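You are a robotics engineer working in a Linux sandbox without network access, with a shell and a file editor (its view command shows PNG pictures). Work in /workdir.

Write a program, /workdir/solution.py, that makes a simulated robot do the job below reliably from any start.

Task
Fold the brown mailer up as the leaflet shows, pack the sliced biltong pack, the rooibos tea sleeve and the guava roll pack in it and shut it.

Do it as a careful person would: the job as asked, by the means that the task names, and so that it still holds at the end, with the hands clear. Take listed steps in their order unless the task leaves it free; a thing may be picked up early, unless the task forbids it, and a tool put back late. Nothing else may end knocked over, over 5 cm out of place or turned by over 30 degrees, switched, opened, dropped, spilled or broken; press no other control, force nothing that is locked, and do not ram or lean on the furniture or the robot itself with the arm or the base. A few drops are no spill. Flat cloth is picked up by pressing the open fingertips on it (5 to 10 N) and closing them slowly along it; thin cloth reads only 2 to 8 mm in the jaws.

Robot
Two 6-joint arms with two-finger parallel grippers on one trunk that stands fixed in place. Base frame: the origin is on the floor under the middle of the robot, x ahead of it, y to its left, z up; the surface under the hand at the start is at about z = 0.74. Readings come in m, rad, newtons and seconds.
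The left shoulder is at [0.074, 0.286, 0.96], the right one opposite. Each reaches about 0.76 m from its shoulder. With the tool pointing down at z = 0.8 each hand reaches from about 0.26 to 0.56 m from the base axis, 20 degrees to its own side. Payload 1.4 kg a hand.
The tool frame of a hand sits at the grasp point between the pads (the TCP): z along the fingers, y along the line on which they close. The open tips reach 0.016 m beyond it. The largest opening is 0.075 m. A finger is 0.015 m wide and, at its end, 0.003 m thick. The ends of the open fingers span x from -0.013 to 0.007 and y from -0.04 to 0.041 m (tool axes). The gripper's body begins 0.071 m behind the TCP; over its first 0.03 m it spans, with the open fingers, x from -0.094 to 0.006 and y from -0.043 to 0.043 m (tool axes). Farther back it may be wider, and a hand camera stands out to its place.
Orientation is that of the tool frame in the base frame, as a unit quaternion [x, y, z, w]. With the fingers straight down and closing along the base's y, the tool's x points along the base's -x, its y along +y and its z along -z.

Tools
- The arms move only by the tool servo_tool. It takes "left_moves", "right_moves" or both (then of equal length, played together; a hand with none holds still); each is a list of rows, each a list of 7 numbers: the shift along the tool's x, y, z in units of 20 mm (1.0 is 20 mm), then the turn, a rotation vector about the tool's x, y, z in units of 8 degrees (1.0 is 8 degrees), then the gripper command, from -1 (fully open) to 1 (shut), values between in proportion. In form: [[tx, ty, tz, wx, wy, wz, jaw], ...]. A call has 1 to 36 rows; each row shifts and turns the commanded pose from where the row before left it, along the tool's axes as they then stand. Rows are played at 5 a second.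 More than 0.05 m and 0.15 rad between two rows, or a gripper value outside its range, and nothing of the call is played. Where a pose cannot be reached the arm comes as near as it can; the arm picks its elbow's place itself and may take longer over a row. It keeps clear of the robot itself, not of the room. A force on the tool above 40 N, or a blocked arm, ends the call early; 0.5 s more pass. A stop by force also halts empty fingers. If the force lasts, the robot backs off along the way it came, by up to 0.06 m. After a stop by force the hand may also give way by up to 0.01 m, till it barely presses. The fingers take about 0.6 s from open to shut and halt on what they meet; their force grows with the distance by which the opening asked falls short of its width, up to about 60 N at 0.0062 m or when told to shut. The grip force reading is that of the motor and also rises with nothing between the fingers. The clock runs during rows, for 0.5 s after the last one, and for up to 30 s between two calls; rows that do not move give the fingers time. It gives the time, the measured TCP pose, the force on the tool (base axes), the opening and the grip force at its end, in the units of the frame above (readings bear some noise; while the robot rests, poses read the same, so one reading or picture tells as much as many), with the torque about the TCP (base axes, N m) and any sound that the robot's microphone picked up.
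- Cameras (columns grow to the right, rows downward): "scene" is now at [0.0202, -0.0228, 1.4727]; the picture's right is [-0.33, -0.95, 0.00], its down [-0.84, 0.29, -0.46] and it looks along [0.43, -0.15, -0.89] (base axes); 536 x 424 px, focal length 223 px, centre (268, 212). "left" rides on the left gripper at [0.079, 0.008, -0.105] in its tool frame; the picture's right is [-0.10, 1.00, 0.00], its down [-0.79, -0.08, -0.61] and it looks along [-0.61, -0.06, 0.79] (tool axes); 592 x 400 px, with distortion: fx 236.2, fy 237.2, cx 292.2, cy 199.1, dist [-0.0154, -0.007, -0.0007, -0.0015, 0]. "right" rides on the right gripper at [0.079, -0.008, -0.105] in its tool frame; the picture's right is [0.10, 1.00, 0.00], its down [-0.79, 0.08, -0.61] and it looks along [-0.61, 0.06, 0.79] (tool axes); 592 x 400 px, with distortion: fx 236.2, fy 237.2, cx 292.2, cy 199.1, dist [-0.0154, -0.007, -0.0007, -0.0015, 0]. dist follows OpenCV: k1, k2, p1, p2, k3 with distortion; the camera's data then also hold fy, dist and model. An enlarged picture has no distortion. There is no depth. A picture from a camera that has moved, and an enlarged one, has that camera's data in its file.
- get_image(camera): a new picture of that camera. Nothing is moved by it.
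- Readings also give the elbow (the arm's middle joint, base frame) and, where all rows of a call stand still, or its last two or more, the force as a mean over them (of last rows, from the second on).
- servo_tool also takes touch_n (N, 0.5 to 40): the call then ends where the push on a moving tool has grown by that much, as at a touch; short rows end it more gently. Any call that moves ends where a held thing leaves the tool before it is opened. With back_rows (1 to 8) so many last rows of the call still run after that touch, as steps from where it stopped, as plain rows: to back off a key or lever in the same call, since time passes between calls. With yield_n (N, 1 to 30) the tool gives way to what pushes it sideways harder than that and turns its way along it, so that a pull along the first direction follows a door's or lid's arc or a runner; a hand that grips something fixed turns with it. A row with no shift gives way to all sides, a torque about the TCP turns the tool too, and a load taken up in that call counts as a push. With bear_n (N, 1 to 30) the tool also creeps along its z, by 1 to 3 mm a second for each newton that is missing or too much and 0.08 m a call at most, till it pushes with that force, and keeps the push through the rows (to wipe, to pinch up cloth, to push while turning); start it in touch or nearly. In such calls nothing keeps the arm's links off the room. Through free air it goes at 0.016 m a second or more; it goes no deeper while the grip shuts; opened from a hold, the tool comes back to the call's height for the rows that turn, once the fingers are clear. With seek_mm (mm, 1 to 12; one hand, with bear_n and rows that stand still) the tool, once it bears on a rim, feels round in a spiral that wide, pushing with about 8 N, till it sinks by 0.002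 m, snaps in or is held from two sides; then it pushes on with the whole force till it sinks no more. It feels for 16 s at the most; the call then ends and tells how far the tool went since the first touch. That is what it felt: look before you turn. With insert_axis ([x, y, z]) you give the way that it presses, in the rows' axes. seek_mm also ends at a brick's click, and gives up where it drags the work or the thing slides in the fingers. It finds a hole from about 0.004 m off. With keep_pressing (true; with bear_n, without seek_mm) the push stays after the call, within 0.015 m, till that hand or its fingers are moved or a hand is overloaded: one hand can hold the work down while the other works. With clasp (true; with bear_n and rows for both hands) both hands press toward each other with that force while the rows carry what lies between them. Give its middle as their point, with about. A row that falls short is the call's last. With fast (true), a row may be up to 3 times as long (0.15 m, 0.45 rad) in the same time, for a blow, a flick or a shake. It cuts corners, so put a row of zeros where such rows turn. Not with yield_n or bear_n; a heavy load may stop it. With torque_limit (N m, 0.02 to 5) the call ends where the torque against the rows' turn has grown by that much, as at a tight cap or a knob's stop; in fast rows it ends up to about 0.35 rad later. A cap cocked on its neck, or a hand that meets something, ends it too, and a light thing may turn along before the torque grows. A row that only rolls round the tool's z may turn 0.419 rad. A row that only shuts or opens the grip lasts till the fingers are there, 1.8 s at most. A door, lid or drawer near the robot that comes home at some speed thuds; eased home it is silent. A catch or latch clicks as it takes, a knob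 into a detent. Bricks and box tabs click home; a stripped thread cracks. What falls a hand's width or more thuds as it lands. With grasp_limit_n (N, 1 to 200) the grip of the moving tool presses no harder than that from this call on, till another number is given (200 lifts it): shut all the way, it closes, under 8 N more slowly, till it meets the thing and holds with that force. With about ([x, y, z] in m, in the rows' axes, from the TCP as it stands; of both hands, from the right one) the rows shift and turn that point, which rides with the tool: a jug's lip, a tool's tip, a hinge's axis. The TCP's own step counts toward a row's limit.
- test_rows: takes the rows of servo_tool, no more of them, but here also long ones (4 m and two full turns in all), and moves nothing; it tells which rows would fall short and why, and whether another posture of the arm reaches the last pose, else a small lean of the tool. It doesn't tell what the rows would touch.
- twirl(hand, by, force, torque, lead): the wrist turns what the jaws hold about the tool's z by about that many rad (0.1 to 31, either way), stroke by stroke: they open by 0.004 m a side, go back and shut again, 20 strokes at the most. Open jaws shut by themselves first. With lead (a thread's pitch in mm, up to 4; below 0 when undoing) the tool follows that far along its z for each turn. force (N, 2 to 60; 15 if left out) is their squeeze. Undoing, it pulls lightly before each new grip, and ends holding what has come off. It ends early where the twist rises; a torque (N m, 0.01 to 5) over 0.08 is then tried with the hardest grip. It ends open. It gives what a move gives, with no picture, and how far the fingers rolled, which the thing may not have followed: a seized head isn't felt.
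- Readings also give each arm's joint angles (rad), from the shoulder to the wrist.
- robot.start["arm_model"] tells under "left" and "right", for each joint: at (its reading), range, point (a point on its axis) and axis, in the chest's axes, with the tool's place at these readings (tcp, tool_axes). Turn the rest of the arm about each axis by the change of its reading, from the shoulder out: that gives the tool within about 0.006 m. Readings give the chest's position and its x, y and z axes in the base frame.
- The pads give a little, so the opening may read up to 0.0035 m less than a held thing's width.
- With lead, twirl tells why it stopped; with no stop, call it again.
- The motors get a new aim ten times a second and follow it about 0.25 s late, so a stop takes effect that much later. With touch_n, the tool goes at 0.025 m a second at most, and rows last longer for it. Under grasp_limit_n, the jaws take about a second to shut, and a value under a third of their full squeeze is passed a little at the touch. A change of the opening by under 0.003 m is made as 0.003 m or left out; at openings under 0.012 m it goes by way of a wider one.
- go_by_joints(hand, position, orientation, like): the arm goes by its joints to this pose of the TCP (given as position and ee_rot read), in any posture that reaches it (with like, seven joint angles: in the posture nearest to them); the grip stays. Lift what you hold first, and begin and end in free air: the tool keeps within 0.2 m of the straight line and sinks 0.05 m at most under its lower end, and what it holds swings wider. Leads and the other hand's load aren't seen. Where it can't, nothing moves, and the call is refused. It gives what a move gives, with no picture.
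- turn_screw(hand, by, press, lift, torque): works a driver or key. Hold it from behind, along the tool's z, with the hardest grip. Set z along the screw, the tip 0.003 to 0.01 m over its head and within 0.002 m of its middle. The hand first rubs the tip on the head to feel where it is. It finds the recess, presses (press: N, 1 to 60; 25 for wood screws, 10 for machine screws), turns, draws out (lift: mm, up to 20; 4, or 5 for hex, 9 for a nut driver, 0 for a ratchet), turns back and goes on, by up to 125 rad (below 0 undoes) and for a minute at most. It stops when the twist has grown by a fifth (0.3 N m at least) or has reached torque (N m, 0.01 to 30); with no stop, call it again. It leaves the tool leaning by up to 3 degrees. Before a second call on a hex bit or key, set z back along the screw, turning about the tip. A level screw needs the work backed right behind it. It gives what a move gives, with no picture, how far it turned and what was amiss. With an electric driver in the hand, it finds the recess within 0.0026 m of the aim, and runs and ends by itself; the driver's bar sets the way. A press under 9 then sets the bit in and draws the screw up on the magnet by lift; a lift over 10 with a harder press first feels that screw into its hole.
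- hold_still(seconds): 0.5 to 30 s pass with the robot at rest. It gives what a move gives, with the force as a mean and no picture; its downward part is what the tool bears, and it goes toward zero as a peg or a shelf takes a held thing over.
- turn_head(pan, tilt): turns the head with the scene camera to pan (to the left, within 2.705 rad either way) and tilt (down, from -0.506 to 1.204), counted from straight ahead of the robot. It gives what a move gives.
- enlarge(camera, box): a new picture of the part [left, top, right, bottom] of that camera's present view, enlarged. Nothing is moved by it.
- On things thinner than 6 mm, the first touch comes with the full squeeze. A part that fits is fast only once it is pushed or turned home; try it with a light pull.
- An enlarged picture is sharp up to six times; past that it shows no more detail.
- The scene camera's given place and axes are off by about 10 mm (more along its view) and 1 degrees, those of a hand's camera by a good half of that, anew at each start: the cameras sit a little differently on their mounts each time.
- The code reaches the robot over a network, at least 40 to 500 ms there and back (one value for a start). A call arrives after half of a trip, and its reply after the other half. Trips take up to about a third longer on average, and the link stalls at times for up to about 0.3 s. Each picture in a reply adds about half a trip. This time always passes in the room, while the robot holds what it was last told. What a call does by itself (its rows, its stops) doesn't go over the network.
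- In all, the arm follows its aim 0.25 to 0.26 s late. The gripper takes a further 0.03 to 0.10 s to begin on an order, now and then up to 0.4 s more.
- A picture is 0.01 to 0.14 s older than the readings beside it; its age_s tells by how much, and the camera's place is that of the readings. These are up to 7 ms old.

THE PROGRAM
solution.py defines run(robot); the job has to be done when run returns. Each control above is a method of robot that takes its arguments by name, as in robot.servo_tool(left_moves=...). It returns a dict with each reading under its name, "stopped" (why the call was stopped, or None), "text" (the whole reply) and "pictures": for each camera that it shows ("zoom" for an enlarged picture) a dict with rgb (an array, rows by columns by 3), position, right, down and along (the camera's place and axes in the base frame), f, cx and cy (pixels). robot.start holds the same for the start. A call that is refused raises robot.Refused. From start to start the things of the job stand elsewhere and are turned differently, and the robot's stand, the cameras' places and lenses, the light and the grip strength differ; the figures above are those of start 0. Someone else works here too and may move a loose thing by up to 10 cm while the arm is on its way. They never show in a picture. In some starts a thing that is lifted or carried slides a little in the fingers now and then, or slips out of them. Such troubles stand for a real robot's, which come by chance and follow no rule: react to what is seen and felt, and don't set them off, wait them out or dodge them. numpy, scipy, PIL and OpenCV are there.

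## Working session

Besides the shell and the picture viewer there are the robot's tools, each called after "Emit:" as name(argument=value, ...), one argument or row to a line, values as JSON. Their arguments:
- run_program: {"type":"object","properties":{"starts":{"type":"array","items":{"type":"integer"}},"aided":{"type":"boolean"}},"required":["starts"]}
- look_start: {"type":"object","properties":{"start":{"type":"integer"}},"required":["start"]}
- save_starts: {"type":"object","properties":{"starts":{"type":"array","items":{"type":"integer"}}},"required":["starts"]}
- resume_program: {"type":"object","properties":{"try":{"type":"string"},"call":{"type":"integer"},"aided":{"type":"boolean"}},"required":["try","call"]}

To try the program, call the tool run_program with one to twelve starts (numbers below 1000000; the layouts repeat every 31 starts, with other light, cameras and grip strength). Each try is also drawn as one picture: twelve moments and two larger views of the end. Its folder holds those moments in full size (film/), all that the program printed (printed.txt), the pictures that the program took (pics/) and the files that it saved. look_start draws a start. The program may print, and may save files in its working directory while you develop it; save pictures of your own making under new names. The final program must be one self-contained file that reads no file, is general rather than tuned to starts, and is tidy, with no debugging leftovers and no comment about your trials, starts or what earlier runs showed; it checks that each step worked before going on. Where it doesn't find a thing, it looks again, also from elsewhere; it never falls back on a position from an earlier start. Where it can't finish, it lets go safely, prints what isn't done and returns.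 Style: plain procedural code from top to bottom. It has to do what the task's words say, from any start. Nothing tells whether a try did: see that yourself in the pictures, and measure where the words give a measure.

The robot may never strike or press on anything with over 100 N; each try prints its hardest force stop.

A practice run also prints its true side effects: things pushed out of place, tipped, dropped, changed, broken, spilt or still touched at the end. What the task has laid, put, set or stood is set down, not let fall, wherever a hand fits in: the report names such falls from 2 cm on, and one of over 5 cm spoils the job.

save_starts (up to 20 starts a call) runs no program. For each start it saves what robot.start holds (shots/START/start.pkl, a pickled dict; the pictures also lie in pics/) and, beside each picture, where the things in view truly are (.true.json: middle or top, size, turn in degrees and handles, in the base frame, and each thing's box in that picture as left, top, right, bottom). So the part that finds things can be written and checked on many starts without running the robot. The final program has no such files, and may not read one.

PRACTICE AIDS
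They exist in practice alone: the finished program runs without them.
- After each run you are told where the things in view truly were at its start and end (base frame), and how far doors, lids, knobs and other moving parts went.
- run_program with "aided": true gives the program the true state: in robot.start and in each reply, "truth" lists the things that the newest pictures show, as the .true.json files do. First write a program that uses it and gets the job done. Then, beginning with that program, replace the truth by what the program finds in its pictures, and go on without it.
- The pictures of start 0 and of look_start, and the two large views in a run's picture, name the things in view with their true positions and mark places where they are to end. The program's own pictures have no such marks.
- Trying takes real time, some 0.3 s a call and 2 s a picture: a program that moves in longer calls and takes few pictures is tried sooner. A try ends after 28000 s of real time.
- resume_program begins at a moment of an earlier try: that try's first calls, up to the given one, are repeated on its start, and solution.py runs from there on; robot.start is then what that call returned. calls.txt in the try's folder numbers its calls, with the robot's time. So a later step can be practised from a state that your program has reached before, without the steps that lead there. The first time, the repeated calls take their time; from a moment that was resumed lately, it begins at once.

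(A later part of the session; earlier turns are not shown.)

```bash
cd /workdir; cat src/a_base.py src/b_motion.py
```

```text
"""Fold the brown mailer, pack three things into it and shut it.

Lengths are in mm and angles in degrees.  The room's frame is the robot's base
frame with z = 0 on the table.  The box's frame lies under the middle of its
floor: X to its right, Y toward its lid, Z up.
"""
import re

import cv2
import numpy as np
from scipy.ndimage import map_coordinates
from scipy.spatial import cKDTree
from scipy.spatial.transform import Rotation

HANDS = ('left', 'right')
SIDE = {'left': -1, 'right': 1}
OTHER = {'left': 'right', 'right': 'left'}
TABLE_HEIGHT = 740.0
job = {}


class GiveUp(Exception):
    """A step could not be done."""


# ---------------------------------------------------------------- geometry

def vec(*values):
    return np.array(values, float)


def unit(v):
    return np.asarray(v, float) / np.linalg.norm(v)


def sin(angle):
    return np.sin(np.radians(angle))


def cos(angle):
    return np.cos(np.radians(angle))


def wrap(angle, period=360.0):
    return (angle + period / 2) % period - period / 2


def turn(x, y, z):
    """Rotation matrix of a rotation vector."""
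    return cv2.Rodrigues(np.radians(vec(x, y, z)))[0]


def turn_of(matrix):
    """Rotation vector of a rotation matrix."""
    return Rotation.from_matrix(matrix).as_rotvec(degrees=True)


def pose(point=(0, 0, 0), axes=np.eye(3)):
    result = np.eye(4)
    result[:3, :3], result[:3, 3] = axes, point
    return result


def apply(frame, points):
    return np.asarray(points, float) @ frame[:3, :3].T + frame[:3, 3]


def nudged(frame, change):
    """A frame shifted and turned about its own origin, both in the room's axes."""
    return pose(frame[:3, 3] + change[:3], turn(*change[3:]) @ frame[:3, :3])


def change_of(old, new):
    return np.r_[new[:3, 3] - old[:3, 3], turn_of(new[:3, :3] @ old[:3, :3].T)]


def room_point(point):
    """A point of the base frame, in metres, as a point of the room's frame."""
    return vec(*point) * 1000 - vec(0, 0, TABLE_HEIGHT)


# ---------------------------------------------------------------- the arms

FLIP = np.diag([-1.0, 1.0, -1.0])
WRIST_TO_TCP = vec(44, 0, 166.3)
UPPER_ARM, FOREARM, FOREARM_BEND, WRIST = 264.0, 252.24, 13.761, 74.0
JOINT_LOW = vec(-147, -87, 32, -87.9, -87.9, -117.9)
JOINT_HIGH = vec(147, 117, 175, 87.9, 87.9, 117.9)


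def shoulder(hand):
    return vec(60, -300 * SIDE[hand], 220)


def forward(hand, q):
    """Pose of the TCP at these joint angles."""
    forearm = q[1] + q[2] - 90
    wrist = forearm + q[3]
    out = 20 + UPPER_ARM * sin(q[1]) + FOREARM * cos(forearm - FOREARM_BEND) + WRIST * cos(wrist)
    up = UPPER_ARM * cos(q[1]) - FOREARM * sin(forearm - FOREARM_BEND) - WRIST * sin(wrist)
    swing = turn(0, 0, q[0])
    axes = swing @ turn(0, wrist - 90, 0) @ turn(q[4], 0, 0) @ turn(0, 0, q[5]) @ FLIP
    return pose(shoulder(hand) + swing @ vec(out, 0, up) + axes @ WRIST_TO_TCP, axes)


def inverse(hand, frame):
    """Joint angles for a pose of the TCP, and the room left to the nearest limit."""
    centre = apply(frame, -WRIST_TO_TCP) - shoulder(hand)
    swing = np.degrees(np.arctan2(centre[1], centre[0]))
    m = turn(0, 0, -swing) @ frame[:3, :3] @ FLIP
    wrist = np.degrees(np.arctan2(m[0, 2], m[2, 2])) + 90
    out = np.hypot(*centre[:2]) - 20 - WRIST * cos(wrist)
    up = centre[2] + WRIST * sin(wrist)
    slack = UPPER_ARM + FOREARM - 4 - np.hypot(out, up)
    span = np.clip(np.hypot(out, up), 30, UPPER_ARM + FOREARM - 4)
    upper = np.degrees(np.arctan2(out, up) - np.arccos(
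        (span ** 2 + UPPER_ARM ** 2 - FOREARM ** 2) / (2 * span * UPPER_ARM)))
    bend = np.degrees(np.arccos((span ** 2 - UPPER_ARM ** 2 - FOREARM ** 2) / (2 * UPPER_ARM * FOREARM)))
    forearm = upper + bend - 90 + FOREARM_BEND
    q = vec(swing, upper, forearm - upper + 90, wrap(wrist - forearm),
            np.degrees(np.arcsin(np.clip(-m[1, 2], -1, 1))), np.degrees(np.arctan2(m[1, 0], m[1, 1])))
    return q, min((q - JOINT_LOW).min(), (JOINT_HIGH - q).min(), slack / 2)


def jacobian(hand, q):
    """Shift (mm) and turn (degrees) of the TCP for one degree of each joint."""
    here = forward(hand, q)
    return np.array([change_of(here, forward(hand, q + 0.01 * e)) * 100 for e in np.eye(6)]).T


# ---------------------------------------------------------------- the blank

THICK = 2.8


def mirrored(half):
    return half + [(-x, y) for x, y in half[::-1]]


def blank_panels():
    """Each panel's parent, a point of its crease, the crease's axis and its outline on the flat blank."""
    panels = {
        'floor': (None, None, None, mirrored([(103.2, -61.5), (103.2, 61.5)])),
        'front': ('floor', (0, -61.5), (-1, 0), mirrored(
            [(0, -122.5), (5, -123.5), (9.5, -128), (11, -133), (100.4, -133), (100.4, -61.5)])),
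        'back': ('floor', (0, 61.5), (1, 0), mirrored([(100.4, 61.5), (100.4, 134.4)])),
        'lid': ('back', (0, 134.4), (1, 0), mirrored([(92, 134.4), (92, 253.7)])),
        'flap': ('lid', (0, 253.7), (1, 0), mirrored(
            [(87, 253.7), (87, 300), (85.5, 308), (81, 314.5), (74.5, 319), (67, 320.4)]))}
    ear = [(100, 65), (154, 65), (157, 68), (157, 116.5), (132.5, 129.5), (100, 132)]
    for hand, s in SIDE.items():
        for name, parent, crease, outline in (
                ('outer', 'floor', 103.2, [(103.2, -62.7), (176.3, -62.7), (176.3, 62.7), (103.2, 62.7)]),
                ('top', hand + ' outer', 176.3, [(176.3, -58.5), (183.2, -58.5), (183.2, 58.5), (176.3, 58.5)]),
                ('inner', hand + ' top', 183.2, [(183.2, -58.5), (253.6, -55.5), (253.6, 55.5), (183.2, 58.5)]),
                ('front ear', 'front', 100, [(x, -y) for x, y in ear]),
                ('back ear', 'back', 100, ear),
                ('wing', 'lid', 92, [(92, 137.5), (103, 139.5), (117, 145.5), (131, 155.5), (144, 169.5),
                                     (155.6, 187.5), (155.6, 224), (92, 246)])):
            panels[f'{hand} {name}'] = (parent, (s * crease, 0), (0, -s), [(s * x, y) for x, y in outline])
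    return panels


PANELS = blank_panels()
CREASES = list(PANELS)[1:]
BOX_KEYS = ['x', 'y', 'yaw'] + CREASES
SLOTS = [[(s * 94.3, t * 19.5), (s * 99, t * 19.5), (s * 99, t * 45), (s * 94.3, t * 45)]
         for s in (-1, 1) for t in (-1, 1)]


def box_frame(box):
    return pose((box['x'], box['y'], 0), turn(0, 0, box['yaw']))


def panel_frames(box):
    """For each panel, the frame that carries points of the flat blank's middle plane into the room."""
    frames = {'floor': box_frame(box) @ pose((0, 0, THICK / 2))}
    for name in CREASES:
        parent, point, axis, _ = PANELS[name]
        point, axes = vec(*point, 0), turn(*vec(*axis, 0) * box[name])
        frames[name] = frames[parent] @ pose(point - axes @ point, axes)
    return frames


# ---------------------------------------------------------------- what is believed
# One Kalman filter holds the arms' and cameras' errors, the box's place and its creases' angles.
# An arm has six joint offsets, a shift, its camera's shift and turn, and a gain for sag.

PART = {'left': slice(0, 16), 'right': slice(16, 32), 'scene': slice(32, 38), 'box': slice(38, 57)}
MIDDLE_POSTURE = vec(0, 35, 105, 30, 0, 0)


def first_belief():
    arm = [2.5] * 6 + [12] * 3 + [5] * 3 + [0.6] * 3 + [0.4]
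    job['mean'] = np.zeros(57)
    job['mean'][[15, 31]] = -0.6
    job['spread'] = np.diag(vec(*arm, *arm, 8, 8, 12, 1, 1, 1, 300, 300, 180, *[0.05] * 16) ** 2)


def the_box():
    return dict(zip(BOX_KEYS, job['mean'][PART['box']]))


def expect(changes, doubt):
    """Set what is believed of the box after it was handled, and how doubtful that is."""
    for key, value in changes.items():
        i = PART['box'].start + BOX_KEYS.index(key)
        job['mean'][i] = value
        job['spread'][i, :] = job['spread'][:, i] = 0
        job['spread'][i, i] = doubt ** 2


def may_have_slid(shift, angle):
    i = PART['box'].start
    job['spread'][i:i + 3, i:i + 3] += np.diag(vec(shift, shift, angle) ** 2)


def arm_errors(hand, mean=None):
    """An arm's joint offsets, joint gains and shift."""
    errors = (job['mean'] if mean is None else mean)[PART[hand]]
    middle = MIDDLE_POSTURE + vec(40 * SIDE[hand], 0, 0, 0, 0, 0)
    gains = vec(1, 1, 1, 1, 1, 0) * np.radians(errors[15])
    shift = errors[6:9] + (forward(hand, middle) - forward(hand, middle + errors[:6]))[:3, 3]
    return errors[:6] - gains * middle, 1 + gains, shift


def true_pose(hand, q, mean=None):
    """Where the TCP truly is when the joints read q."""
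    offsets, gains, shift = arm_errors(hand, mean)
    return pose(shift) @ forward(hand, q * gains + offsets)


def joints_for(hand, frame):
    """The joint readings at which the TCP truly has this pose, and the room left to the nearest limit."""
    offsets, gains, shift = arm_errors(hand)
    q, room = inverse(hand, pose(-shift) @ frame)
    q = (q - offsets) / gains
    return q, min(room, (q - JOINT_LOW).min(), (JOINT_HIGH - q).min())


# ---------------------------------------------------------------- moving

STIFFNESS = vec(80, 80, 80, 13, 10, 10)
FRICTION = vec(0.15, 0.65, 0.45, 0.35, 0.35, 0.3)
NO_PUSH = np.zeros(6)


def call(name, **arguments):
    reply = getattr(job['robot'], name)(**arguments)
    if 'left_position' in reply:
        job['reply'] = reply
    return reply


def read_pose(hand):
    reply = job['reply']
    return pose(room_point(reply[hand + '_position']), Rotation.from_quat(reply[hand + '_ee_rot']).as_matrix())


def read_joints(hand):
    return inverse(hand, read_pose(hand))[0]


def read_width(hand):
    return job['reply'][hand + '_width'] * 1000


def hand_pose(hand):
    return true_pose(hand, read_joints(hand))


def take_over(hand):
    """Go on from where the arm now is."""
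    q = read_joints(hand)
    width = job[hand]['width'] if hand in job else read_width(hand)
    job[hand] = {'sent': read_pose(hand), 'q': q, 'aim': q, 'drag': np.zeros(6), 'width': width, 'push': NO_PUSH}


def stretches(hand, way, by_joints):
    """The stretches of a way, each as (start, end) with a pose or joint angles, an opening and a push."""
    arm = job[hand]
    places = [(arm['q'] if by_joints else true_pose(hand, arm['q']), arm['width'], arm['push'])]
    for frame, width, push in way:
        places.append((joints_for(hand, frame)[0] if by_joints else frame, width, push))
    return list(zip(places, places[1:]))


def between(hand, start, end, part):
    """Joint readings, opening and push part way along a stretch."""
    if start[0].ndim == 1:
        q = start[0] + (end[0] - start[0]) * part
    else:
        q = joints_for(hand, nudged(start[0], change_of(start[0], end[0]) * part))[0]
    q = np.clip(q, JOINT_LOW + 1, JOINT_HIGH - 1)
    return q, start[1] + (end[1] - start[1]) * part, start[2] + (end[2] - start[2]) * part


def rows_needed(hand, start, end, speed):
    frames = [forward(hand, between(hand, start, end, part)[0]) for part in (0, 0.25, 0.5, 0.75, 1)]
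    changes = np.array([change_of(a, b) for a, b in zip(frames, frames[1:])])
    length = max(np.linalg.norm(changes[:, :3], axis=1).sum() + 2 * np.linalg.norm(end[2] - start[2]),
                 2.5 * np.linalg.norm(changes[:, 3:], axis=1).sum())
    touching = end[2].any() and not start[2].any()
    return max(1, int(np.ceil(length * 5 / (min(speed, 40) if touching else speed))))


def next_state(hand, arm, q, width, push):
    """The pose to send so that the soft, sticky joints come to q and push with that force (N) and moment (N m)."""
    aim = q.copy()
    if push.any():
        slopes = jacobian(hand, q)
        aim += np.degrees((np.degrees(slopes[:3].T @ push[:3] / 1000) + slopes[3:].T @ push[3:]) / STIFFNESS)
    drag = np.clip(arm['drag'] + (aim - arm['aim']) / 0.1, -1, 1)
    sent = forward(hand, np.clip(aim + FRICTION * drag, JOINT_LOW, JOINT_HIGH))
    return {'sent': sent, 'q': q, 'aim': aim, 'drag': drag, 'width': width, 'push': push}


def move(ways, speed=100, by_joints=False, again=True, **options):
    """Take each hand through its list of (pose, opening, push), all hands in step, at about speed mm/s.

    Tells whether they got through; after a stop by force the rest is tried once more, slowly.
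    """
    count = max(map(len, ways.values()))
    ways = {hand: way + way[-1:] * (count - len(way)) for hand, way in ways.items()}
    parts = {hand: stretches(hand, way, by_joints) for hand, way in ways.items()}
    states, heading_for = [{hand: job[hand] for hand in ways}], [0]
    for i in range(count):
        n = max(rows_needed(hand, *parts[hand][i], speed) for hand in ways)
        for k in range(n):
            last = states[-1]
            state = {hand: next_state(hand, last[hand], *between(hand, *parts[hand][i], (k + 1) / n)) for hand in ways}
            changes = {hand: change_of(last[hand]['sent'], state[hand]['sent']) for hand in ways}
            size = max(max(np.linalg.norm(c[:3]) / 48, np.linalg.norm(c[3:]) / 8.3) for c in changes.values())
            pieces = max(1, int(np.ceil(size / (3 if speed > 110 else 1))))
            states += [{hand: {**state[hand], 'sent': nudged(last[hand]['sent'], changes[hand] * (j + 1) / pieces)}
                        for hand in ways} for j in range(pieces)]
            heading_for += [i] * pieces
    job['clicks'] = 0
    for first in range(0, len(states) - 1, 36):
        if not play(states[first:first + 37], {**options, 'fast': True} if speed > 110 else options):
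            row = re.search(r'in row (\d+)', job['reply']['stopped'] or '')
            if not (row and again):
                return False
            rest = heading_for[min(first + int(row.group(1)), len(states) - 1)]
            return move({hand: way[rest:] for hand, way in ways.items()}, min(speed / 2, 60), by_joints, False, **options)
    return True


def play(states, options):
    """Send the rows that lead through these states of the arms; tells whether all of them were played."""
    rows = {hand + '_moves': [] for hand in states[0]}
    for old, new in zip(states, states[1:]):
        for hand in new:
            change, back = change_of(old[hand]['sent'], new[hand]['sent']), old[hand]['sent'][:3, :3].T
            jaw = np.clip(1 - 2 * new[hand]['width'] / 75, -1, 1)
            rows[hand + '_moves'].append(np.r_[back @ change[:3] / 20, back @ change[3:] / 8, jaw].tolist())
    reply = call('servo_tool', **rows, **options)
    job['clicks'] += reply['text'].count('click')
    job.update(states[-1])
    if reply['stopped']:
        for hand in HANDS:
            take_over(hand)
        return False
    shortfalls = re.findall(r'(left|right) hand out of reach\D*(\d+).*?short by ([\d.]+) m', reply['text'])
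    for hand, row, short in shortfalls:
        old, new = states[int(row) - 1], states[int(row)]
        change = change_of(old[hand]['sent'], new[hand]['sent'])
        part = max(0, 1 - 1000 * float(short) / max(np.linalg.norm(change[:3]), 1))
        job.update({other: new[other] for other in new if other not in [entry[0] for entry in shortfalls]})
        job[hand] = {**new[hand], 'sent': nudged(old[hand]['sent'], change * part)}
    return not shortfalls


def aim(point, lean, camera, width=0.0, finger=0, push=(0, 0, 0), frame=np.eye(4)):
    """A waypoint that puts the fingertips at a point of some frame.

    The fingers lean from straight down by the vector lean (degrees, toward x and y), and the camera's side
    of the hand faces the bearing camera.  With finger 1 or -1, the point is for that finger's pad.
    """
    axes = turn(lean[1], -lean[0], 0) @ turn(0, 0, camera + 180) @ FLIP
    tool = pose(point, axes) @ pose((0, -finger * width / 2, -16))
    return frame @ tool, float(width), np.r_[frame[:3, :3] @ vec(*push), 0, 0, 0]
```

```bash
cd /workdir; cat src/c_vision.py src/cc_find.py
```

```text
# ---------------------------------------------------------------- seeing

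def camera_axes(picture):
    u, _, v = np.linalg.svd(np.c_[picture['right'], picture['down'], picture['along']])
    return u @ v


def mount(hand):
    """The pose that a hand's camera is said to have in the tool's frame."""
    s = -SIDE[hand]
    axes = camera_axes({'right': (-0.099 * s, 0.995, 0.0), 'down': (-0.785, -0.078 * s, -0.614),
                        'along': (-0.611, -0.061 * s, 0.789)})
    return pose((79, 8 * s, -105), axes)


def camera_pose(view, mean):
    if view['source'] == 'scene':
        return nudged(view['given'], mean[PART['scene']])
    hand = view['source']
    return true_pose(hand, view['q'], mean) @ nudged(mount(hand), mean[PART[hand]][9:15])


def make_view(source, picture):
    """A picture without distortion, with its colour maps and what is needed to place its camera."""
    rgb = np.ascontiguousarray(picture['rgb'])
    lens = np.array([[picture['f'], 0, picture['cx'] - 0.5],
                     [0, picture.get('fy', picture['f']), picture['cy'] - 0.5], [0, 0, 1]])
    if 'dist' in picture:
        rgb = cv2.undistort(rgb, lens, np.array(picture['dist'], float))
    smooth = cv2.GaussianBlur(rgb.astype(np.float32), (0, 0), 0.8)
    log = np.log(smooth + 6)
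    view = {'source': source, 'rgb': rgb, 'lens': lens, 'light': smooth.mean(2),
            'warm': log[..., 0] - log[..., 2], 'green': 2 * log[..., 1] - log[..., 0] - log[..., 2],
            'red over blue': smooth[..., 0] - smooth[..., 2],
            'given': pose(room_point(picture['position']), camera_axes(picture))}
    if source != 'scene':
        view['q'] = read_joints(source)
    add_colours(view)
    view['edges'] = card_edges(view)
    return view


def photo(source):
    return make_view(source, call('get_image', camera=source)['pictures'][source])


def close_up(points):
    """An enlarged picture of the part of the scene that holds these points."""
    scene = job['scene']
    size = vec(*scene['light'].shape[::-1])
    pixels = project(scene, scene['given'], np.array(points, float))[0]
    half = size / 2 * np.clip((np.ptp(pixels, axis=0) / size).max(), 0.2, 0.99)
    middle = np.clip((pixels.min(0) + pixels.max(0)) / 2, half, size - half)
    box = np.r_[middle - half, middle + half].round().astype(int).tolist()
    return make_view('scene', call('enlarge', camera='scene', box=box)['pictures']['zoom'])


def project(view, camera, points):
    local = (points - camera[:3, 3]) @ camera[:3, :3] @ view['lens'].T
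    return local[..., :2] / np.maximum(local[..., 2:], 1), local[..., 2]


def sample(image, pixels):
    values = map_coordinates(image, pixels.reshape(-1, 2).T[::-1], order=1, mode='nearest')
    return values.reshape(pixels.shape[:-1])


def seen(view, colour, points):
    """How much the view shows of a colour at points of the room; not a number where it doesn't look."""
    pixels, depths = project(view, camera_pose(view, job['mean']), points)
    inside = (depths > 20) & (pixels > 4).all(-1) & (pixels < vec(*view['light'].shape[::-1]) - 5).all(-1)
    return np.where(inside, sample(view[colour], pixels), np.nan)


def ramp(values, zero, one):
    return np.clip((values - zero) / (one - zero), 0, 1)


def add_colours(view):
    """Maps from 0 to 1 of the colours that tell the things apart, judged against the blue table."""
    maps = np.array([view['warm'], view['green'], view['light'], view['red over blue']])
    table = (view['warm'] < -0.15) & (view['light'] > 35)
    usual = np.median(maps[:, table], axis=1) if table.sum() > 500 else (-0.42, 0.09, 110, -45)
    warm, green, light = maps[0] - usual[0], maps[1] - usual[1], maps[2] / usual[2]
    view['blue'] = ramp(maps[0] / usual[0], 0.3, 0.6) * ramp(maps[3] / usual[3], 0.22, 0.42)
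    view['card'] = ramp(warm, 0.45, 0.55) * ramp(green, -0.13, -0.05) * ramp(light, 0.4, 0.6)
    view['red'] = ramp(warm - green, 1.5, 1.8)
    view['pink'] = ramp(warm, 0.45, 0.6) * ramp(green, -0.07, -0.17) * (1 - view['red'])
    view['black'] = ramp(light, 0.75, 0.5) * (1 - view['blue']) * (1 - view['red'])
    view['reddish'] = np.maximum(view['red'], view['pink'])


def card_edges(view):
    """Pixels where brown card borders on the blue table, and the outward normal at each."""
    warm, green, light = view['warm'], view['green'], view['light']
    du, dv = (cv2.Sobel(view['red over blue'], cv2.CV_32F, *order) / 8 for order in ((1, 0), (0, 1)))
    slope = np.hypot(du, dv)
    v, u = (index + 3 for index in np.nonzero(((slope > 3) & (warm > -0.25))[3:-3, 3:-3]))
    if not len(u):
        return np.zeros((0, 2)), np.zeros((0, 2))
    pixels = np.c_[u, v].astype(float)
    normals = -np.c_[du[v, u], dv[v, u]] / slope[v, u][:, None]
    before, here, after = sample(slope, pixels - normals), slope[v, u], sample(slope, pixels + normals)
    keep = (here >= before) & (here > after)
    pixels += normals * np.clip((before - after) / (2 * np.minimum(before - 2 * here + after, -1e-3)),
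                                -0.5, 0.5)[:, None]
    for distance in (2.5, 4.5):
        inside = pixels - distance * normals
        keep &= (sample(warm, inside) > 0.12) & (sample(green, inside) > -0.04) & (sample(light, inside) > 30)
    keep &= np.min([sample(warm, pixels + distance * normals) for distance in (2, 3.5, 5, 7)], 0) < -0.12
    return pixels[keep], normals[keep]


def rim_of(outlines, step=2.5):
    """Points along closed outlines, and the direction at each."""
    points, directions = [], []
    for outline in outlines:
        for a, b in zip(outline, outline[1:] + outline[:1]):
            a, b = vec(*a, 0), vec(*b, 0)
            n = int(round(np.linalg.norm(b - a) / step))
            points += [a + (b - a) * (k + 0.5) / n for k in range(n)]
            directions += [unit(b - a) for _ in range(n)]
    return np.array(points), np.array(directions)


RIMS = {name: rim_of([panel[3]] + (SLOTS if name == 'floor' else [])) for name, panel in PANELS.items()}


def paint(mask, view, camera, corners, value):
    """Fill the picture of a flat shape, cut off where it passes behind the camera."""
    depths = (corners - camera[:3, 3]) @ camera[:3, 2] - 10
    kept = []
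    for a, b, near, far in zip(corners, np.roll(corners, -1, 0), depths, np.roll(depths, -1)):
        if near > 0:
            kept.append(a)
        if near * far < 0:
            kept.append(a + (b - a) * near / (near - far))
    if len(kept) > 2:
        pixels = project(view, camera, np.array(kept))[0]
        cv2.fillPoly(mask, [np.round(pixels * 16).astype(np.int32)], value, shift=4)


def silhouette(view, camera, box):
    """Points of the box's outline in a view: their panels, places, pixels and outward normals."""
    mask = np.zeros(view['light'].shape, np.uint8)
    panels, points, ahead = [], [], []
    for index, (name, frame) in enumerate(panel_frames(box).items()):
        face = THICK / 2 * np.sign((camera[:3, 3] - frame[:3, 3]) @ frame[:3, 2])
        for outline, value in [(PANELS[name][3], 1)] + [(slot, 0) for slot in SLOTS if name == 'floor']:
            paint(mask, view, camera, apply(frame, [(x, y, face) for x, y in outline]), value)
        rim, directions = RIMS[name]
        panels.append(np.full(len(rim), index))
        points.append(apply(frame, rim + (0, 0, face)))
        ahead.append(apply(frame, rim + directions + (0, 0, face)))
    panels, points = np.concatenate(panels), np.vstack(points)
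    pixels, depths = project(view, camera, points)
    along = project(view, camera, np.vstack(ahead))[0] - pixels
    normals = np.c_[along[:, 1], -along[:, 0]] / (np.linalg.norm(along, axis=1)[:, None] + 1e-9)
    one, other = (sample(mask.astype(np.float32), pixels + s * 1.8 * normals) for s in (1, -1))
    normals[one > other] *= -1
    keep = (abs(one - other) > 0.5) & (depths > 20) & (pixels > -40).all(1) & (pixels < vec(*mask.shape[::-1]) + 40).all(1)
    return panels[keep], points[keep], pixels[keep], normals[keep]


def carried_by():
    """Which creases each panel turns with."""
    table = np.zeros((len(PANELS), len(CREASES)))
    for row, name in enumerate(PANELS):
        while name != 'floor':
            table[row, CREASES.index(name)] = 1
            name = PANELS[name][0]
    return table


CARRIED_BY = carried_by()


def pixel_slopes(view, camera, box, panels, points, normals):
    """How far outline points move along their normals for a unit change of the camera and of the box."""
    here = project(view, camera, points)[0]
    pull = np.array([((project(view, camera, points + 0.01 * e)[0] - here) * normals).sum(1) * 100
                     for e in np.eye(3)]).T
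    frames = panel_frames(box)
    columns = [-pull, -np.radians(np.cross(points - camera[:3, 3], pull)), pull[:, :2],
               np.radians(np.cross(points - frames['floor'][:3, 3], pull))[:, 2]]
    for index, name in enumerate(CREASES):
        _, point, axis, _ = PANELS[name]
        lever = np.cross(points - apply(frames[name], (*point, 0)), pull)
        columns.append(np.radians(lever @ frames[name][:3, :3] @ vec(*axis, 0)) * CARRIED_BY[panels, index])
    return np.column_stack(columns)


def changed(camera, box, change):
    return nudged(camera, change[:6]), {key: box[key] + value for key, value in zip(BOX_KEYS, change[6:])}


def match_outline(view, camera, box, spread, change, scale):
    """Refine a change of camera and box till the box's outline lies on the picture's edges."""
    edges, edge_normals = view['edges']
    prior = np.linalg.inv(spread)
    weight, hits = prior, 0
    for scale in np.maximum(scale * 0.72 ** np.arange(int(np.log(scale) / 0.33) + 4), 1):
        state = changed(camera, box, change)
        panels, points, pixels, normals = silhouette(view, *state)
        if min(len(pixels), len(edges)) < 10:
            break
        distances, nearest = cKDTree(np.c_[pixels, normals * (2 * scale + 4)]).query(
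            np.c_[edges, edge_normals * (2 * scale + 4)])
        close = distances < 3 * scale + 4
        nearest = nearest[close]
        misses = ((pixels[nearest] - edges[close]) * normals[nearest]).sum(1)
        slopes = pixel_slopes(view, *state, panels[nearest], points[nearest], normals[nearest])
        trust = 1 / (1 + (misses / scale) ** 2) ** 2 / (3 * scale) ** 2
        weight = slopes.T @ (slopes * trust[:, None]) + prior
        change = change - np.linalg.solve(weight, slopes.T @ (trust * misses) + prior @ change)
        hits = int((abs(misses) < 1.5).sum())
    return change, np.linalg.inv(weight), hits


def best_guess(view, camera, box, spread):
    """Of many likely changes of camera and box, the one whose outline lies nearest to the picture's edges."""
    edges, edge_normals = view['edges']
    panels, points, pixels, normals = (part[::2] for part in silhouette(view, camera, box))
    if min(len(pixels), len(edges)) < 10:
        return np.zeros(len(spread)), 1
    height, width = view['light'].shape
    nearness = np.empty((8, height + 2, width + 2), np.float32)
    for k in range(8):
        free = np.ones((height, width), np.uint8)
        u, v = np.round(edges[edge_normals @ vec(cos(45 * k), sin(45 * k)) > 0.8]).astype(int).T
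        free[v, u] = 0
        nearness[k] = np.pad(np.exp(-np.minimum(cv2.distanceTransform(free, cv2.DIST_L2, 3), 50) ** 2 / 72), 1)
    sectors = np.round(np.degrees(np.arctan2(normals[:, 1], normals[:, 0])) / 45).astype(int) % 8
    draws = np.random.default_rng(0).normal(size=(4000, len(spread))) * np.linspace(0, 1.5, 4000)[:, None] ** 0.3
    tries = draws @ np.linalg.cholesky(spread).T
    du, dv = (tries @ pixel_slopes(view, camera, box, panels, points, np.tile(e, (len(points), 1))).T
              for e in np.eye(2))
    u = np.clip(np.round(pixels[:, 0] + du), -1, width).astype(int) + 1
    v = np.clip(np.round(pixels[:, 1] + dv), -1, height).astype(int) + 1
    scores = nearness[sectors, v, u].sum(1)
    return tries[scores.argmax()], float(np.clip(np.median(np.hypot(du, dv)), 3, 12))


def observe(view, least=0.4):
    """Update the belief from a view of the box; tells whether the box's outline was found in it."""
    mean, spread = job['mean'], job['spread']
    camera, box = camera_pose(view, mean), the_box()
    link = np.zeros((25, len(mean)))
    link[6:, PART['box']] = np.eye(19)
    for i in range(len(mean))[PART[view['source']]]:
        link[:6, i] = change_of(camera, camera_pose(view, mean + 0.01 * np.eye(len(mean))[i])) * 100
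    jitter = 0.1 if view['source'] == 'scene' else 1.0
    doubt = link @ spread @ link.T + np.diag(np.r_[jitter * vec(0.8, 0.8, 0.8, 0.25, 0.25, 0.25), [0.01] * 19] ** 2)
    guess, scale = best_guess(view, camera, box, doubt)
    change, after, hits = max((match_outline(view, camera, box, doubt, start, scale) for start in (0 * guess, guess)),
                              key=lambda result: result[2] - result[0] @ np.linalg.solve(doubt, result[0]))
    view['fit'] = changed(camera, box, change) + (hits, change, np.sqrt(np.diag(doubt)))
    if hits < max(40, least * len(view['edges'][0])):
        return False
    gain = spread @ link.T @ np.linalg.inv(doubt)
    job['mean'] = mean + gain @ change
    job['spread'] = spread - gain @ (doubt - after) @ gain.T
    return True


# ---------------------------------------------------------------- finding things

PACKS = {'sliced biltong pack': (140, 56, 17), 'rooibos tea sleeve': (125, 54, 18), 'guava roll pack': (115, 44, 17)}
OWN_COLOUR = dict(zip(PACKS, ('black', 'reddish', 'reddish')))
CELL = 6
GRID = np.stack(np.meshgrid(np.arange(60, 960, CELL), np.arange(-810, 810, CELL), [0], indexing='ij'), -1)[:, :, 0]


def from_above(view, colour, height=0):
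    return np.nan_to_num(seen(view, colour, GRID + vec(0, 0, height))).astype(np.float32)


def spot_frame(spot):
    return pose((spot[0], spot[1], 0), turn(0, 0, spot[2]))


def find_blank(view):
    """Search a view for the flat blank; gives its place, or None."""
    fit = from_above(view, 'card') - from_above(view, 'blue')
    best = (0,)
    for yaw in range(0, 360, 5):
        shape = np.zeros((121, 121), np.uint8)
        for panel in PANELS.values():
            corners = apply(spot_frame((0, 0, yaw)), [(x, y, 0) for x, y in panel[3]])[:, 1::-1] / CELL + 60
            cv2.fillPoly(shape, [np.round(corners * 16).astype(np.int32)], 1, shift=4)
        ring = cv2.dilate(shape, np.ones((9, 9))) - shape
        scores = cv2.filter2D(fit, -1, (shape / shape.sum() - ring / ring.sum()) / 2, borderType=cv2.BORDER_CONSTANT)
        best = max(best, (scores.max(), *GRID.reshape(-1, 3)[scores.argmax(), :2], yaw))
    return dict(zip(('x', 'y', 'yaw'), best[1:])) if best[0] > 0.4 else None


def side_scores(view, name, spots, reach):
    """For each spot (x, y, yaw) and each side of a pack there, how well that side parts its colour from the ground."""
    length, width, height = PACKS[name]
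    steps = np.linspace(-0.4, 0.4, 5)
    rim = np.r_[steps * length + 0.5j * width, steps * 1j * width + length / 2]
    normals = np.repeat([1j, 1, -1j, -1], 5)
    heading = np.exp(1j * np.radians(spots[:, 2:]))
    rim, normals = spots[:, :1] + 1j * spots[:, 1:2] + np.r_[rim, -rim] * heading, normals * heading
    eye = camera_pose(view, job['mean'])[:2, 3] @ (1, 1j)
    heights = height * (((eye - rim) / normals).real < 0)
    scores = 0
    for offset in (0.5 * reach, reach):
        inner, outer = (np.stack([p.real, p.imag, heights], -1) for p in (rim - offset * normals, rim + offset * normals))
        on_table = (1 - seen(view, 'blue', inner)) * seen(view, 'blue', outer)
        on_card = seen(view, OWN_COLOUR[name], inner) * seen(view, 'card', outer)
        scores = scores + np.nan_to_num(on_table + 0.4 * on_card) / 2
    return scores.reshape(-1, 4, 5).mean(2)


def looks_like(name, share):
    """Whether these shares of colours on a pack's top are those of the named one."""
    biltong = (share['black'] > 0.15) & (share['card'] > 0.08) & (share['pink'] + share['red'] < 0.25)
    rooibos = (share['red'] > 0.25) & (share['pink'] + share['red'] > 0.5)
    guava = (share['pink'] > 0.6) & (share['red'] < 0.25)
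    return (share['blue'] < 0.2) & dict(zip(PACKS, (biltong, rooibos, guava)))[name]


def find_pack(view, name):
    """Search a view for a pack lying on the table; gives how well it fits and its spot (x, y, yaw)."""
    length, width, height = PACKS[name]
    colours = ('blue', 'card', 'pink', 'red', 'black')
    likely = looks_like(name, {colour: cv2.blur(from_above(view, colour, height), (7, 7)) for colour in colours})
    likely &= (GRID[..., 0] < 730) & (abs(GRID[..., 1]) < 700)
    spots = np.array([(x, y, yaw) for x, y, _ in GRID[likely] for yaw in range(0, 180, 10)], float)
    if not len(spots):
        return 0, None
    spot = spots[side_scores(view, name, spots, 9).sum(1).argmax()]
    around = np.stack(np.meshgrid(*[np.arange(-3, 4)] * 3), -1).reshape(-1, 3)
    for step, reach in ((2, 6), (1, 4), (0.6, 3)):
        scores = side_scores(view, name, spot + step * around, reach).mean(1)
        spot = spot + step * around[scores > scores.max() - 0.02].mean(0)
    top = apply(spot_frame(spot), [(x * length, y * width, height) for x in np.linspace(-0.4, 0.4, 17)
                                   for y in np.linspace(-0.4, 0.4, 9)])
    if not looks_like(name, {colour: np.nan_to_num(seen(view, colour, top)).mean() for colour in colours}):
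        return 0, None
    return np.sort(side_scores(view, name, spot[None], 9)[0]) @ (0.25, 0.5, 0.25, 0), spot
```

```bash
cd /workdir; cat src/d_setup.py src/dd_aside.py
```

```text
# ---------------------------------------------------------------- getting ready

def own_side(hand, x, y, z, lean_x=0, lean_in=0, camera=180, width=0):
    """A waypoint in the room, given as for the left hand and mirrored for the right one."""
    s = -SIDE[hand]
    return aim((x, s * y, z), (lean_x, -s * lean_in), s * camera, width)


def eased(waypoint, back=0.0, up=0.0, width=None):
    """A waypoint without its push, drawn back along the fingers and raised."""
    frame = pose((0, 0, up)) @ waypoint[0] @ pose((0, 0, -back))
    return frame, waypoint[1] if width is None else float(width), NO_PUSH


def here(hand):
    return true_pose(hand, job[hand]['q']), job[hand]['width'], NO_PUSH


def above(waypoint, height):
    return eased(waypoint, up=max(0, height - apply(waypoint[0], (0, 0, 16))[2]))


def go_to(targets, height=60):
    """Take hands up from where they are and across to points above their targets."""
    move({hand: [here(hand), above(here(hand), height), above(target, height)] for hand, target in targets.items()},
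         250, by_joints=True)


def bear_on(hand, waypoint):
    """Push down at a waypoint till the hand rests on something; gives how much higher than expected that is."""
    rise = 0
    for _ in range(4):
        move({hand: [(pose((0, 0, rise)) @ waypoint[0],) + waypoint[1:]]}, 40)
        miss = (hand_pose(hand) - here(hand)[0])[2, 3]
        rise += miss
        if miss > -1.5:
            break
    return rise


def insist(step, failure, tries=4):
    """Repeat a step till it tells that it has worked."""
    if not any(step() for _ in range(tries)):
        raise GiveUp(failure)


def stand_back(hands=HANDS, posture=(330, 300, 170, 0, 15, 160), height=110):
    go_to({hand: own_side(hand, *posture) for hand in hands}, height)


def wake_up():
    """Send both arms to a known pose beside the work and turn the head to the table."""
    for hand in HANDS:
        frame = own_side(hand, 330, 330, 190)[0]
        call('go_by_joints', hand=hand, position=((frame[:3, 3] + (0, 0, TABLE_HEIGHT)) / 1000).tolist(),
             orientation=Rotation.from_matrix(frame[:3, :3]).as_quat().tolist(),
             like=job['reply'][hand + '_joint angles'])
        take_over(hand)
        q = inverse(hand, frame)[0]
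        job[hand].update(sent=frame, q=q, aim=q)
    call('turn_head', pan=0.0, tilt=1.1)


def locate_blank():
    """Find the flat blank anew."""
    job['scene'] = photo('scene')
    place = find_blank(job['scene'])
    if place is None:
        raise GiveUp('the flat mailer was not found')
    expect({'x': place['x'], 'y': place['y']}, 20)
    expect({'yaw': wrap(place['yaw'] + 90) - 90}, 4)
    observe(job['scene'])


def box_extent(margin):
    """Points around the box as it is believed to stand."""
    points = np.vstack([apply(frame, [(x, y, 0) for x, y in PANELS[name][3]])
                        for name, frame in panel_frames(the_box()).items()])
    return np.r_[points - (margin, margin, 0), points + (margin, margin, 0)]


def look(*hands):
    """Update the belief from a close-up of the scene and from these hands' cameras."""
    may_have_slid(4, 1.5)
    found = [observe(view) for view in [close_up(box_extent(30))] + [photo(hand) for hand in hands]]
    ERR()
    return any(found)


def calibrate():
    """Look at the flat blank from many postures to learn where the hands truly are."""
    for posture in ((330, 140, 120, 0, 0, 180), (400, 120, 90, 0, 25, 90), (450, 130, 100, 25, 15, 130),
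                    (330, 100, 70, 0, 45, 180), (430, 150, 90, -10, 10, 60), (390, 110, 60, 35, 15, 170)):
        move({hand: [own_side(hand, *posture)] for hand in HANDS}, 250, by_joints=True)
        for hand in HANDS:
            observe(photo(hand))


# ---------------------------------------------------------------- laying the blank square

WORK_PLACE = {'x': 400, 'y': 15, 'yaw': -90}
TURNING_POINT = vec(425, 20, 0)
BLANK_MIDDLE = vec(0, 40, 0)


def next_stroke(box):
    """The shift of the blank's middle, and the turn about it, that take it on toward the work place."""
    angle = wrap(WORK_PLACE['yaw'] - box['yaw'])
    goal = TURNING_POINT if abs(angle) > 45 else apply(box_frame(WORK_PLACE), BLANK_MIDDLE)
    shift = goal - apply(box_frame(box), BLANK_MIDDLE)
    distance = np.linalg.norm(shift)
    most = np.interp(distance, (50, 100), (45, 12))
    return shift * min(1, 80 / max(distance, 1)), np.clip(angle, -most, most)


def pressing(hand, point, push=(0, 0, 0)):
    """Shut fingertips on a point of the room, leaning away from the shoulder as far as is needed to reach it."""
    out = (point - shoulder(hand))[:2]
    lean = np.interp(np.linalg.norm(out), (360, 440, 520, 600), (10, 18, 30, 42))
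    return aim(point, lean * unit(out), 180 + 15 * SIDE[hand], push=push)


def drag_blank(shift, angle):
    """Slide the blank under two pressing hands; they go farther, as they slip on it."""
    middle = apply(box_frame(the_box()), BLANK_MIDDLE)
    shift, angle = 1.1 * shift + 7 * shift / max(np.linalg.norm(shift), 7), 1.4 * angle + np.clip(3 * angle, -9, 9)
    grasp = np.clip(vec(410, 0, 0) - middle - shift / 2, -35, 35) + vec(0, 0, THICK)
    ways = {}
    for hand in HANDS:
        spoke = grasp + turn(0, 0, -angle / 2) @ vec(0, -95 * SIDE[hand], 0)
        points = [middle + shift * part + turn(0, 0, angle * part) @ spoke for part in np.linspace(0, 1, 5)]
        pulls = [3 * unit(b - a + 1e-6) - vec(0, 0, 7) for a, b in zip(points, points[1:])]
        first, last = pressing(hand, points[0]), pressing(hand, points[-1])
        ways[hand] = ([eased(first, up=8), pressing(hand, points[0], (0, 0, -7))]
                      + [pressing(hand, point, pull) for point, pull in zip(points, pulls[:1] + pulls)]
                      + [pressing(hand, points[-1], (0, 0, -7)), last, eased(last, up=25)])
    go_to({hand: way[0] for hand, way in ways.items()}, 50)
    move(ways, 70)


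def lay_square():
    """Bring the flat blank to the work place, with its front wall toward the robot."""
    for stroke in range(20):
        shift, angle = next_stroke(the_box())
        if np.linalg.norm(shift) < 10 and abs(angle) < 3 + stroke / 6:
            return
        drag_blank(shift, angle)
        stand_back(height=50)
        locate_blank()
        T('dragged')
    raise GiveUp('the flat mailer could not be laid square')


# ---------------------------------------------------------------- clearing the work place

PITCH = 10
LOOKOUTS = ((260, 460, 210, 10, 0, 170), (330, 300, 170, 0, 0, 180), (380, 200, 200, 20, 0, 130), (330, 450, 150, 0, -15, 200))


def survey(names):
    """Look over the table, with the arms in one place after another, till these packs are seen well."""
    best = {name: (0.35, None) for name in names}
    for posture in LOOKOUTS:
        stand_back(posture=posture, height=130)
        for hand in HANDS:
            side = [(x, -SIDE[hand] * y, 0) for x in (170, 730) for y in (40, 680)]
            for view in (close_up(side), photo(hand)):
                for name in names:
                    best[name] = max(best[name], find_pack(view, name), key=lambda found: found[0])
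        if all(score > 0.7 for score, _ in best.values()):
            break
    for name, (_, spot) in best.items():
        if spot is None:
            raise GiveUp(f'the {name} was not found')
        job['spots'][name] = spot
    print('survey', {n[:7]: (round(s, 2), p) for n, (s, p) in best.items()})


def nearer_hand(spot):
    return 'left' if spot[1] > 0 else 'right'


def look_down(name, pose_for):
    """Hover over a pack till the hand's camera sees it where it was thought to lie; gives the hand."""
    for _ in range(4):
        spot = job['spots'][name]
        hand = nearer_hand(spot)
        go_to({hand: eased(pose_for(hand, spot), 55, width=75)}, 60)
        score, found = find_pack(keep(photo(hand), 'pk'), name)
        print('  look_down', name[:7], round(score, 2), found, None if found is None else found - spot)
        if score < 0.35:
            survey([name])
            continue
        job['spots'][name] = found
        if np.linalg.norm((found - spot)[:2]) < 20 and abs(wrap((found - spot)[2], 180)) < 15:
            return hand
    raise GiveUp(f'the {name} could not be seen from above')


def on_pack(frame, camera, height, width=0.0, down=0.0):
    """Fingers on either long side of a pack that lies along the camera's bearing, at the origin of a frame."""
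    toward = vec(cos(camera), sin(camera), 0)
    return aim(10 * toward + vec(0, 0, height), -PITCH * toward, camera, width, push=(0, 0, -down), frame=frame)


def ease_of(hand, waypoint):
    """How far a pose, and the way down to it, keep from the joints' limits and from the robot's body."""
    rooms = [min(room, q[2] - 45) for q, room in (joints_for(hand, eased(waypoint, back)[0]) for back in (0, 55))]
    return min(*rooms, (apply(waypoint[0], (100, 0, -130))[0] - 170) / 3, (waypoint[0][0, 3] - 200) / 3)


def grasp_at(hand, spot, width=75, down=0.0):
    """The easier of the two ways to take a pack at a spot."""
    return max((on_pack(pose((*spot[:2], 0)), camera, 2, width, down) for camera in (spot[2], spot[2] + 180)),
               key=lambda waypoint: ease_of(hand, waypoint))


def pack_rim(name, spot):
    length, width, _ = PACKS[name]
    return apply(spot_frame(spot), rim_of([mirrored([(length / 2, -width / 2), (length / 2, width / 2)])], 12)[0])


def gap_to_others(name, points):
    """How near points come to the other packs on the table."""
    gaps = [np.linalg.norm(np.maximum(abs(apply(np.linalg.inv(spot_frame(spot)), points)[..., :2])
                                      - vec(*PACKS[other][:2]) / 2, 0), axis=-1).min(-1)
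            for other, spot in job['spots'].items() if other != name]
    return np.min(gaps + [np.full(points.shape[:-2], 1000)], axis=0)


def lies_well(name, spot, clear, margin=0):
    """Whether a pack at this spot is that far to the side of the work place, and easy to take."""
    rim, hand = pack_rim(name, spot), nearer_hand(spot)
    return (abs(rim[:, 1] - WORK_PLACE['y']).min() > clear + margin and abs(spot[1]) < 540 - margin
            and gap_to_others(name, rim) > 22 + margin and ease_of(hand, grasp_at(hand, spot)) > 10 + margin / 3)


def better_spot(name, clear):
    """The nearest spot at which a pack would lie well, if possible with a free way to it."""
    spot = job['spots'][name]
    rim = pack_rim(name, spot)

    def cost(shift):
        gaps = gap_to_others(name, rim + np.linspace(0.1, 1, 10)[:, None, None] * shift)
        return np.linalg.norm(shift) * (1 + 4 * np.mean(gaps < 6))
    shifts = [vec(x, np.sign(spot[1]) * y, spot[2]) - spot for x in range(260, 540, 15) for y in range(200, 530, 15)]
    for shift in sorted(shifts, key=cost):
        if lies_well(name, spot + shift, clear, 18):
            return spot + shift
    raise GiveUp(f'there is no room for the {name}')


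def on_top_of(hand, spot, camera, height=17, push=(0, 0, 0)):
    """Shut fingertips on the middle of a pack."""
    out = spot[:2] - shoulder(hand)[:2]
    lean = np.interp(np.linalg.norm(out), (250, 360, 440, 520, 600), (0, 10, 18, 30, 42))
    return aim((*spot[:2], height), lean * unit(out), camera, push=push)


def easy_bearing(hand, spots):
    """A bearing of the camera with which a hand can press on all these spots."""
    return max(range(60, 301, 15), key=lambda camera: np.mean(
        [min(ease_of(hand, on_top_of(hand, spot, camera)), 25) for spot in spots]) - abs(camera - 180) / 100)


def about_to_press(hand, spot):
    return on_top_of(hand, spot, easy_bearing(hand, [spot]))


def slide_pack(name, clear):
    """Press on a pack and slide it to a better spot."""
    hand = look_down(name, about_to_press)
    start, end = job['spots'][name], better_spot(name, clear)
    way = unit(end - start)
    spots = np.linspace(start, end + 6 * way, 5)
    camera = easy_bearing(hand, spots)
    move({hand: [on_top_of(hand, start, camera, height) for height in (45, 26)]}, 70)
    height = 17 + bear_on(hand, on_top_of(hand, start, camera, push=(0, 0, -6)))
    print('  slide', name[:7], start, end, camera, round(height, 1))
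    move({hand: [on_top_of(hand, spot, camera, height - 1, 3 * way - (0, 0, 6)) for spot in spots]
          + [on_top_of(hand, spots[-1], camera, height + up, (0, 0, -down)) for up, down in ((0, 5), (0, 0), (25, 0))]}, 70)
    job['spots'][name] = end
    look_down(name, about_to_press)


def put_aside(names, clear):
    """Slide packs till each lies that far to the side of the work place, and is easy to take."""
    for _ in range(4 * len(names)):
        amiss = [name for name in names if not lies_well(name, job['spots'][name], clear)]
        if not amiss:
            return
        slide_pack(max(amiss, key=lambda name: abs(job['spots'][name][1])), clear)
    raise GiveUp('the packs could not be moved out of the way')
```

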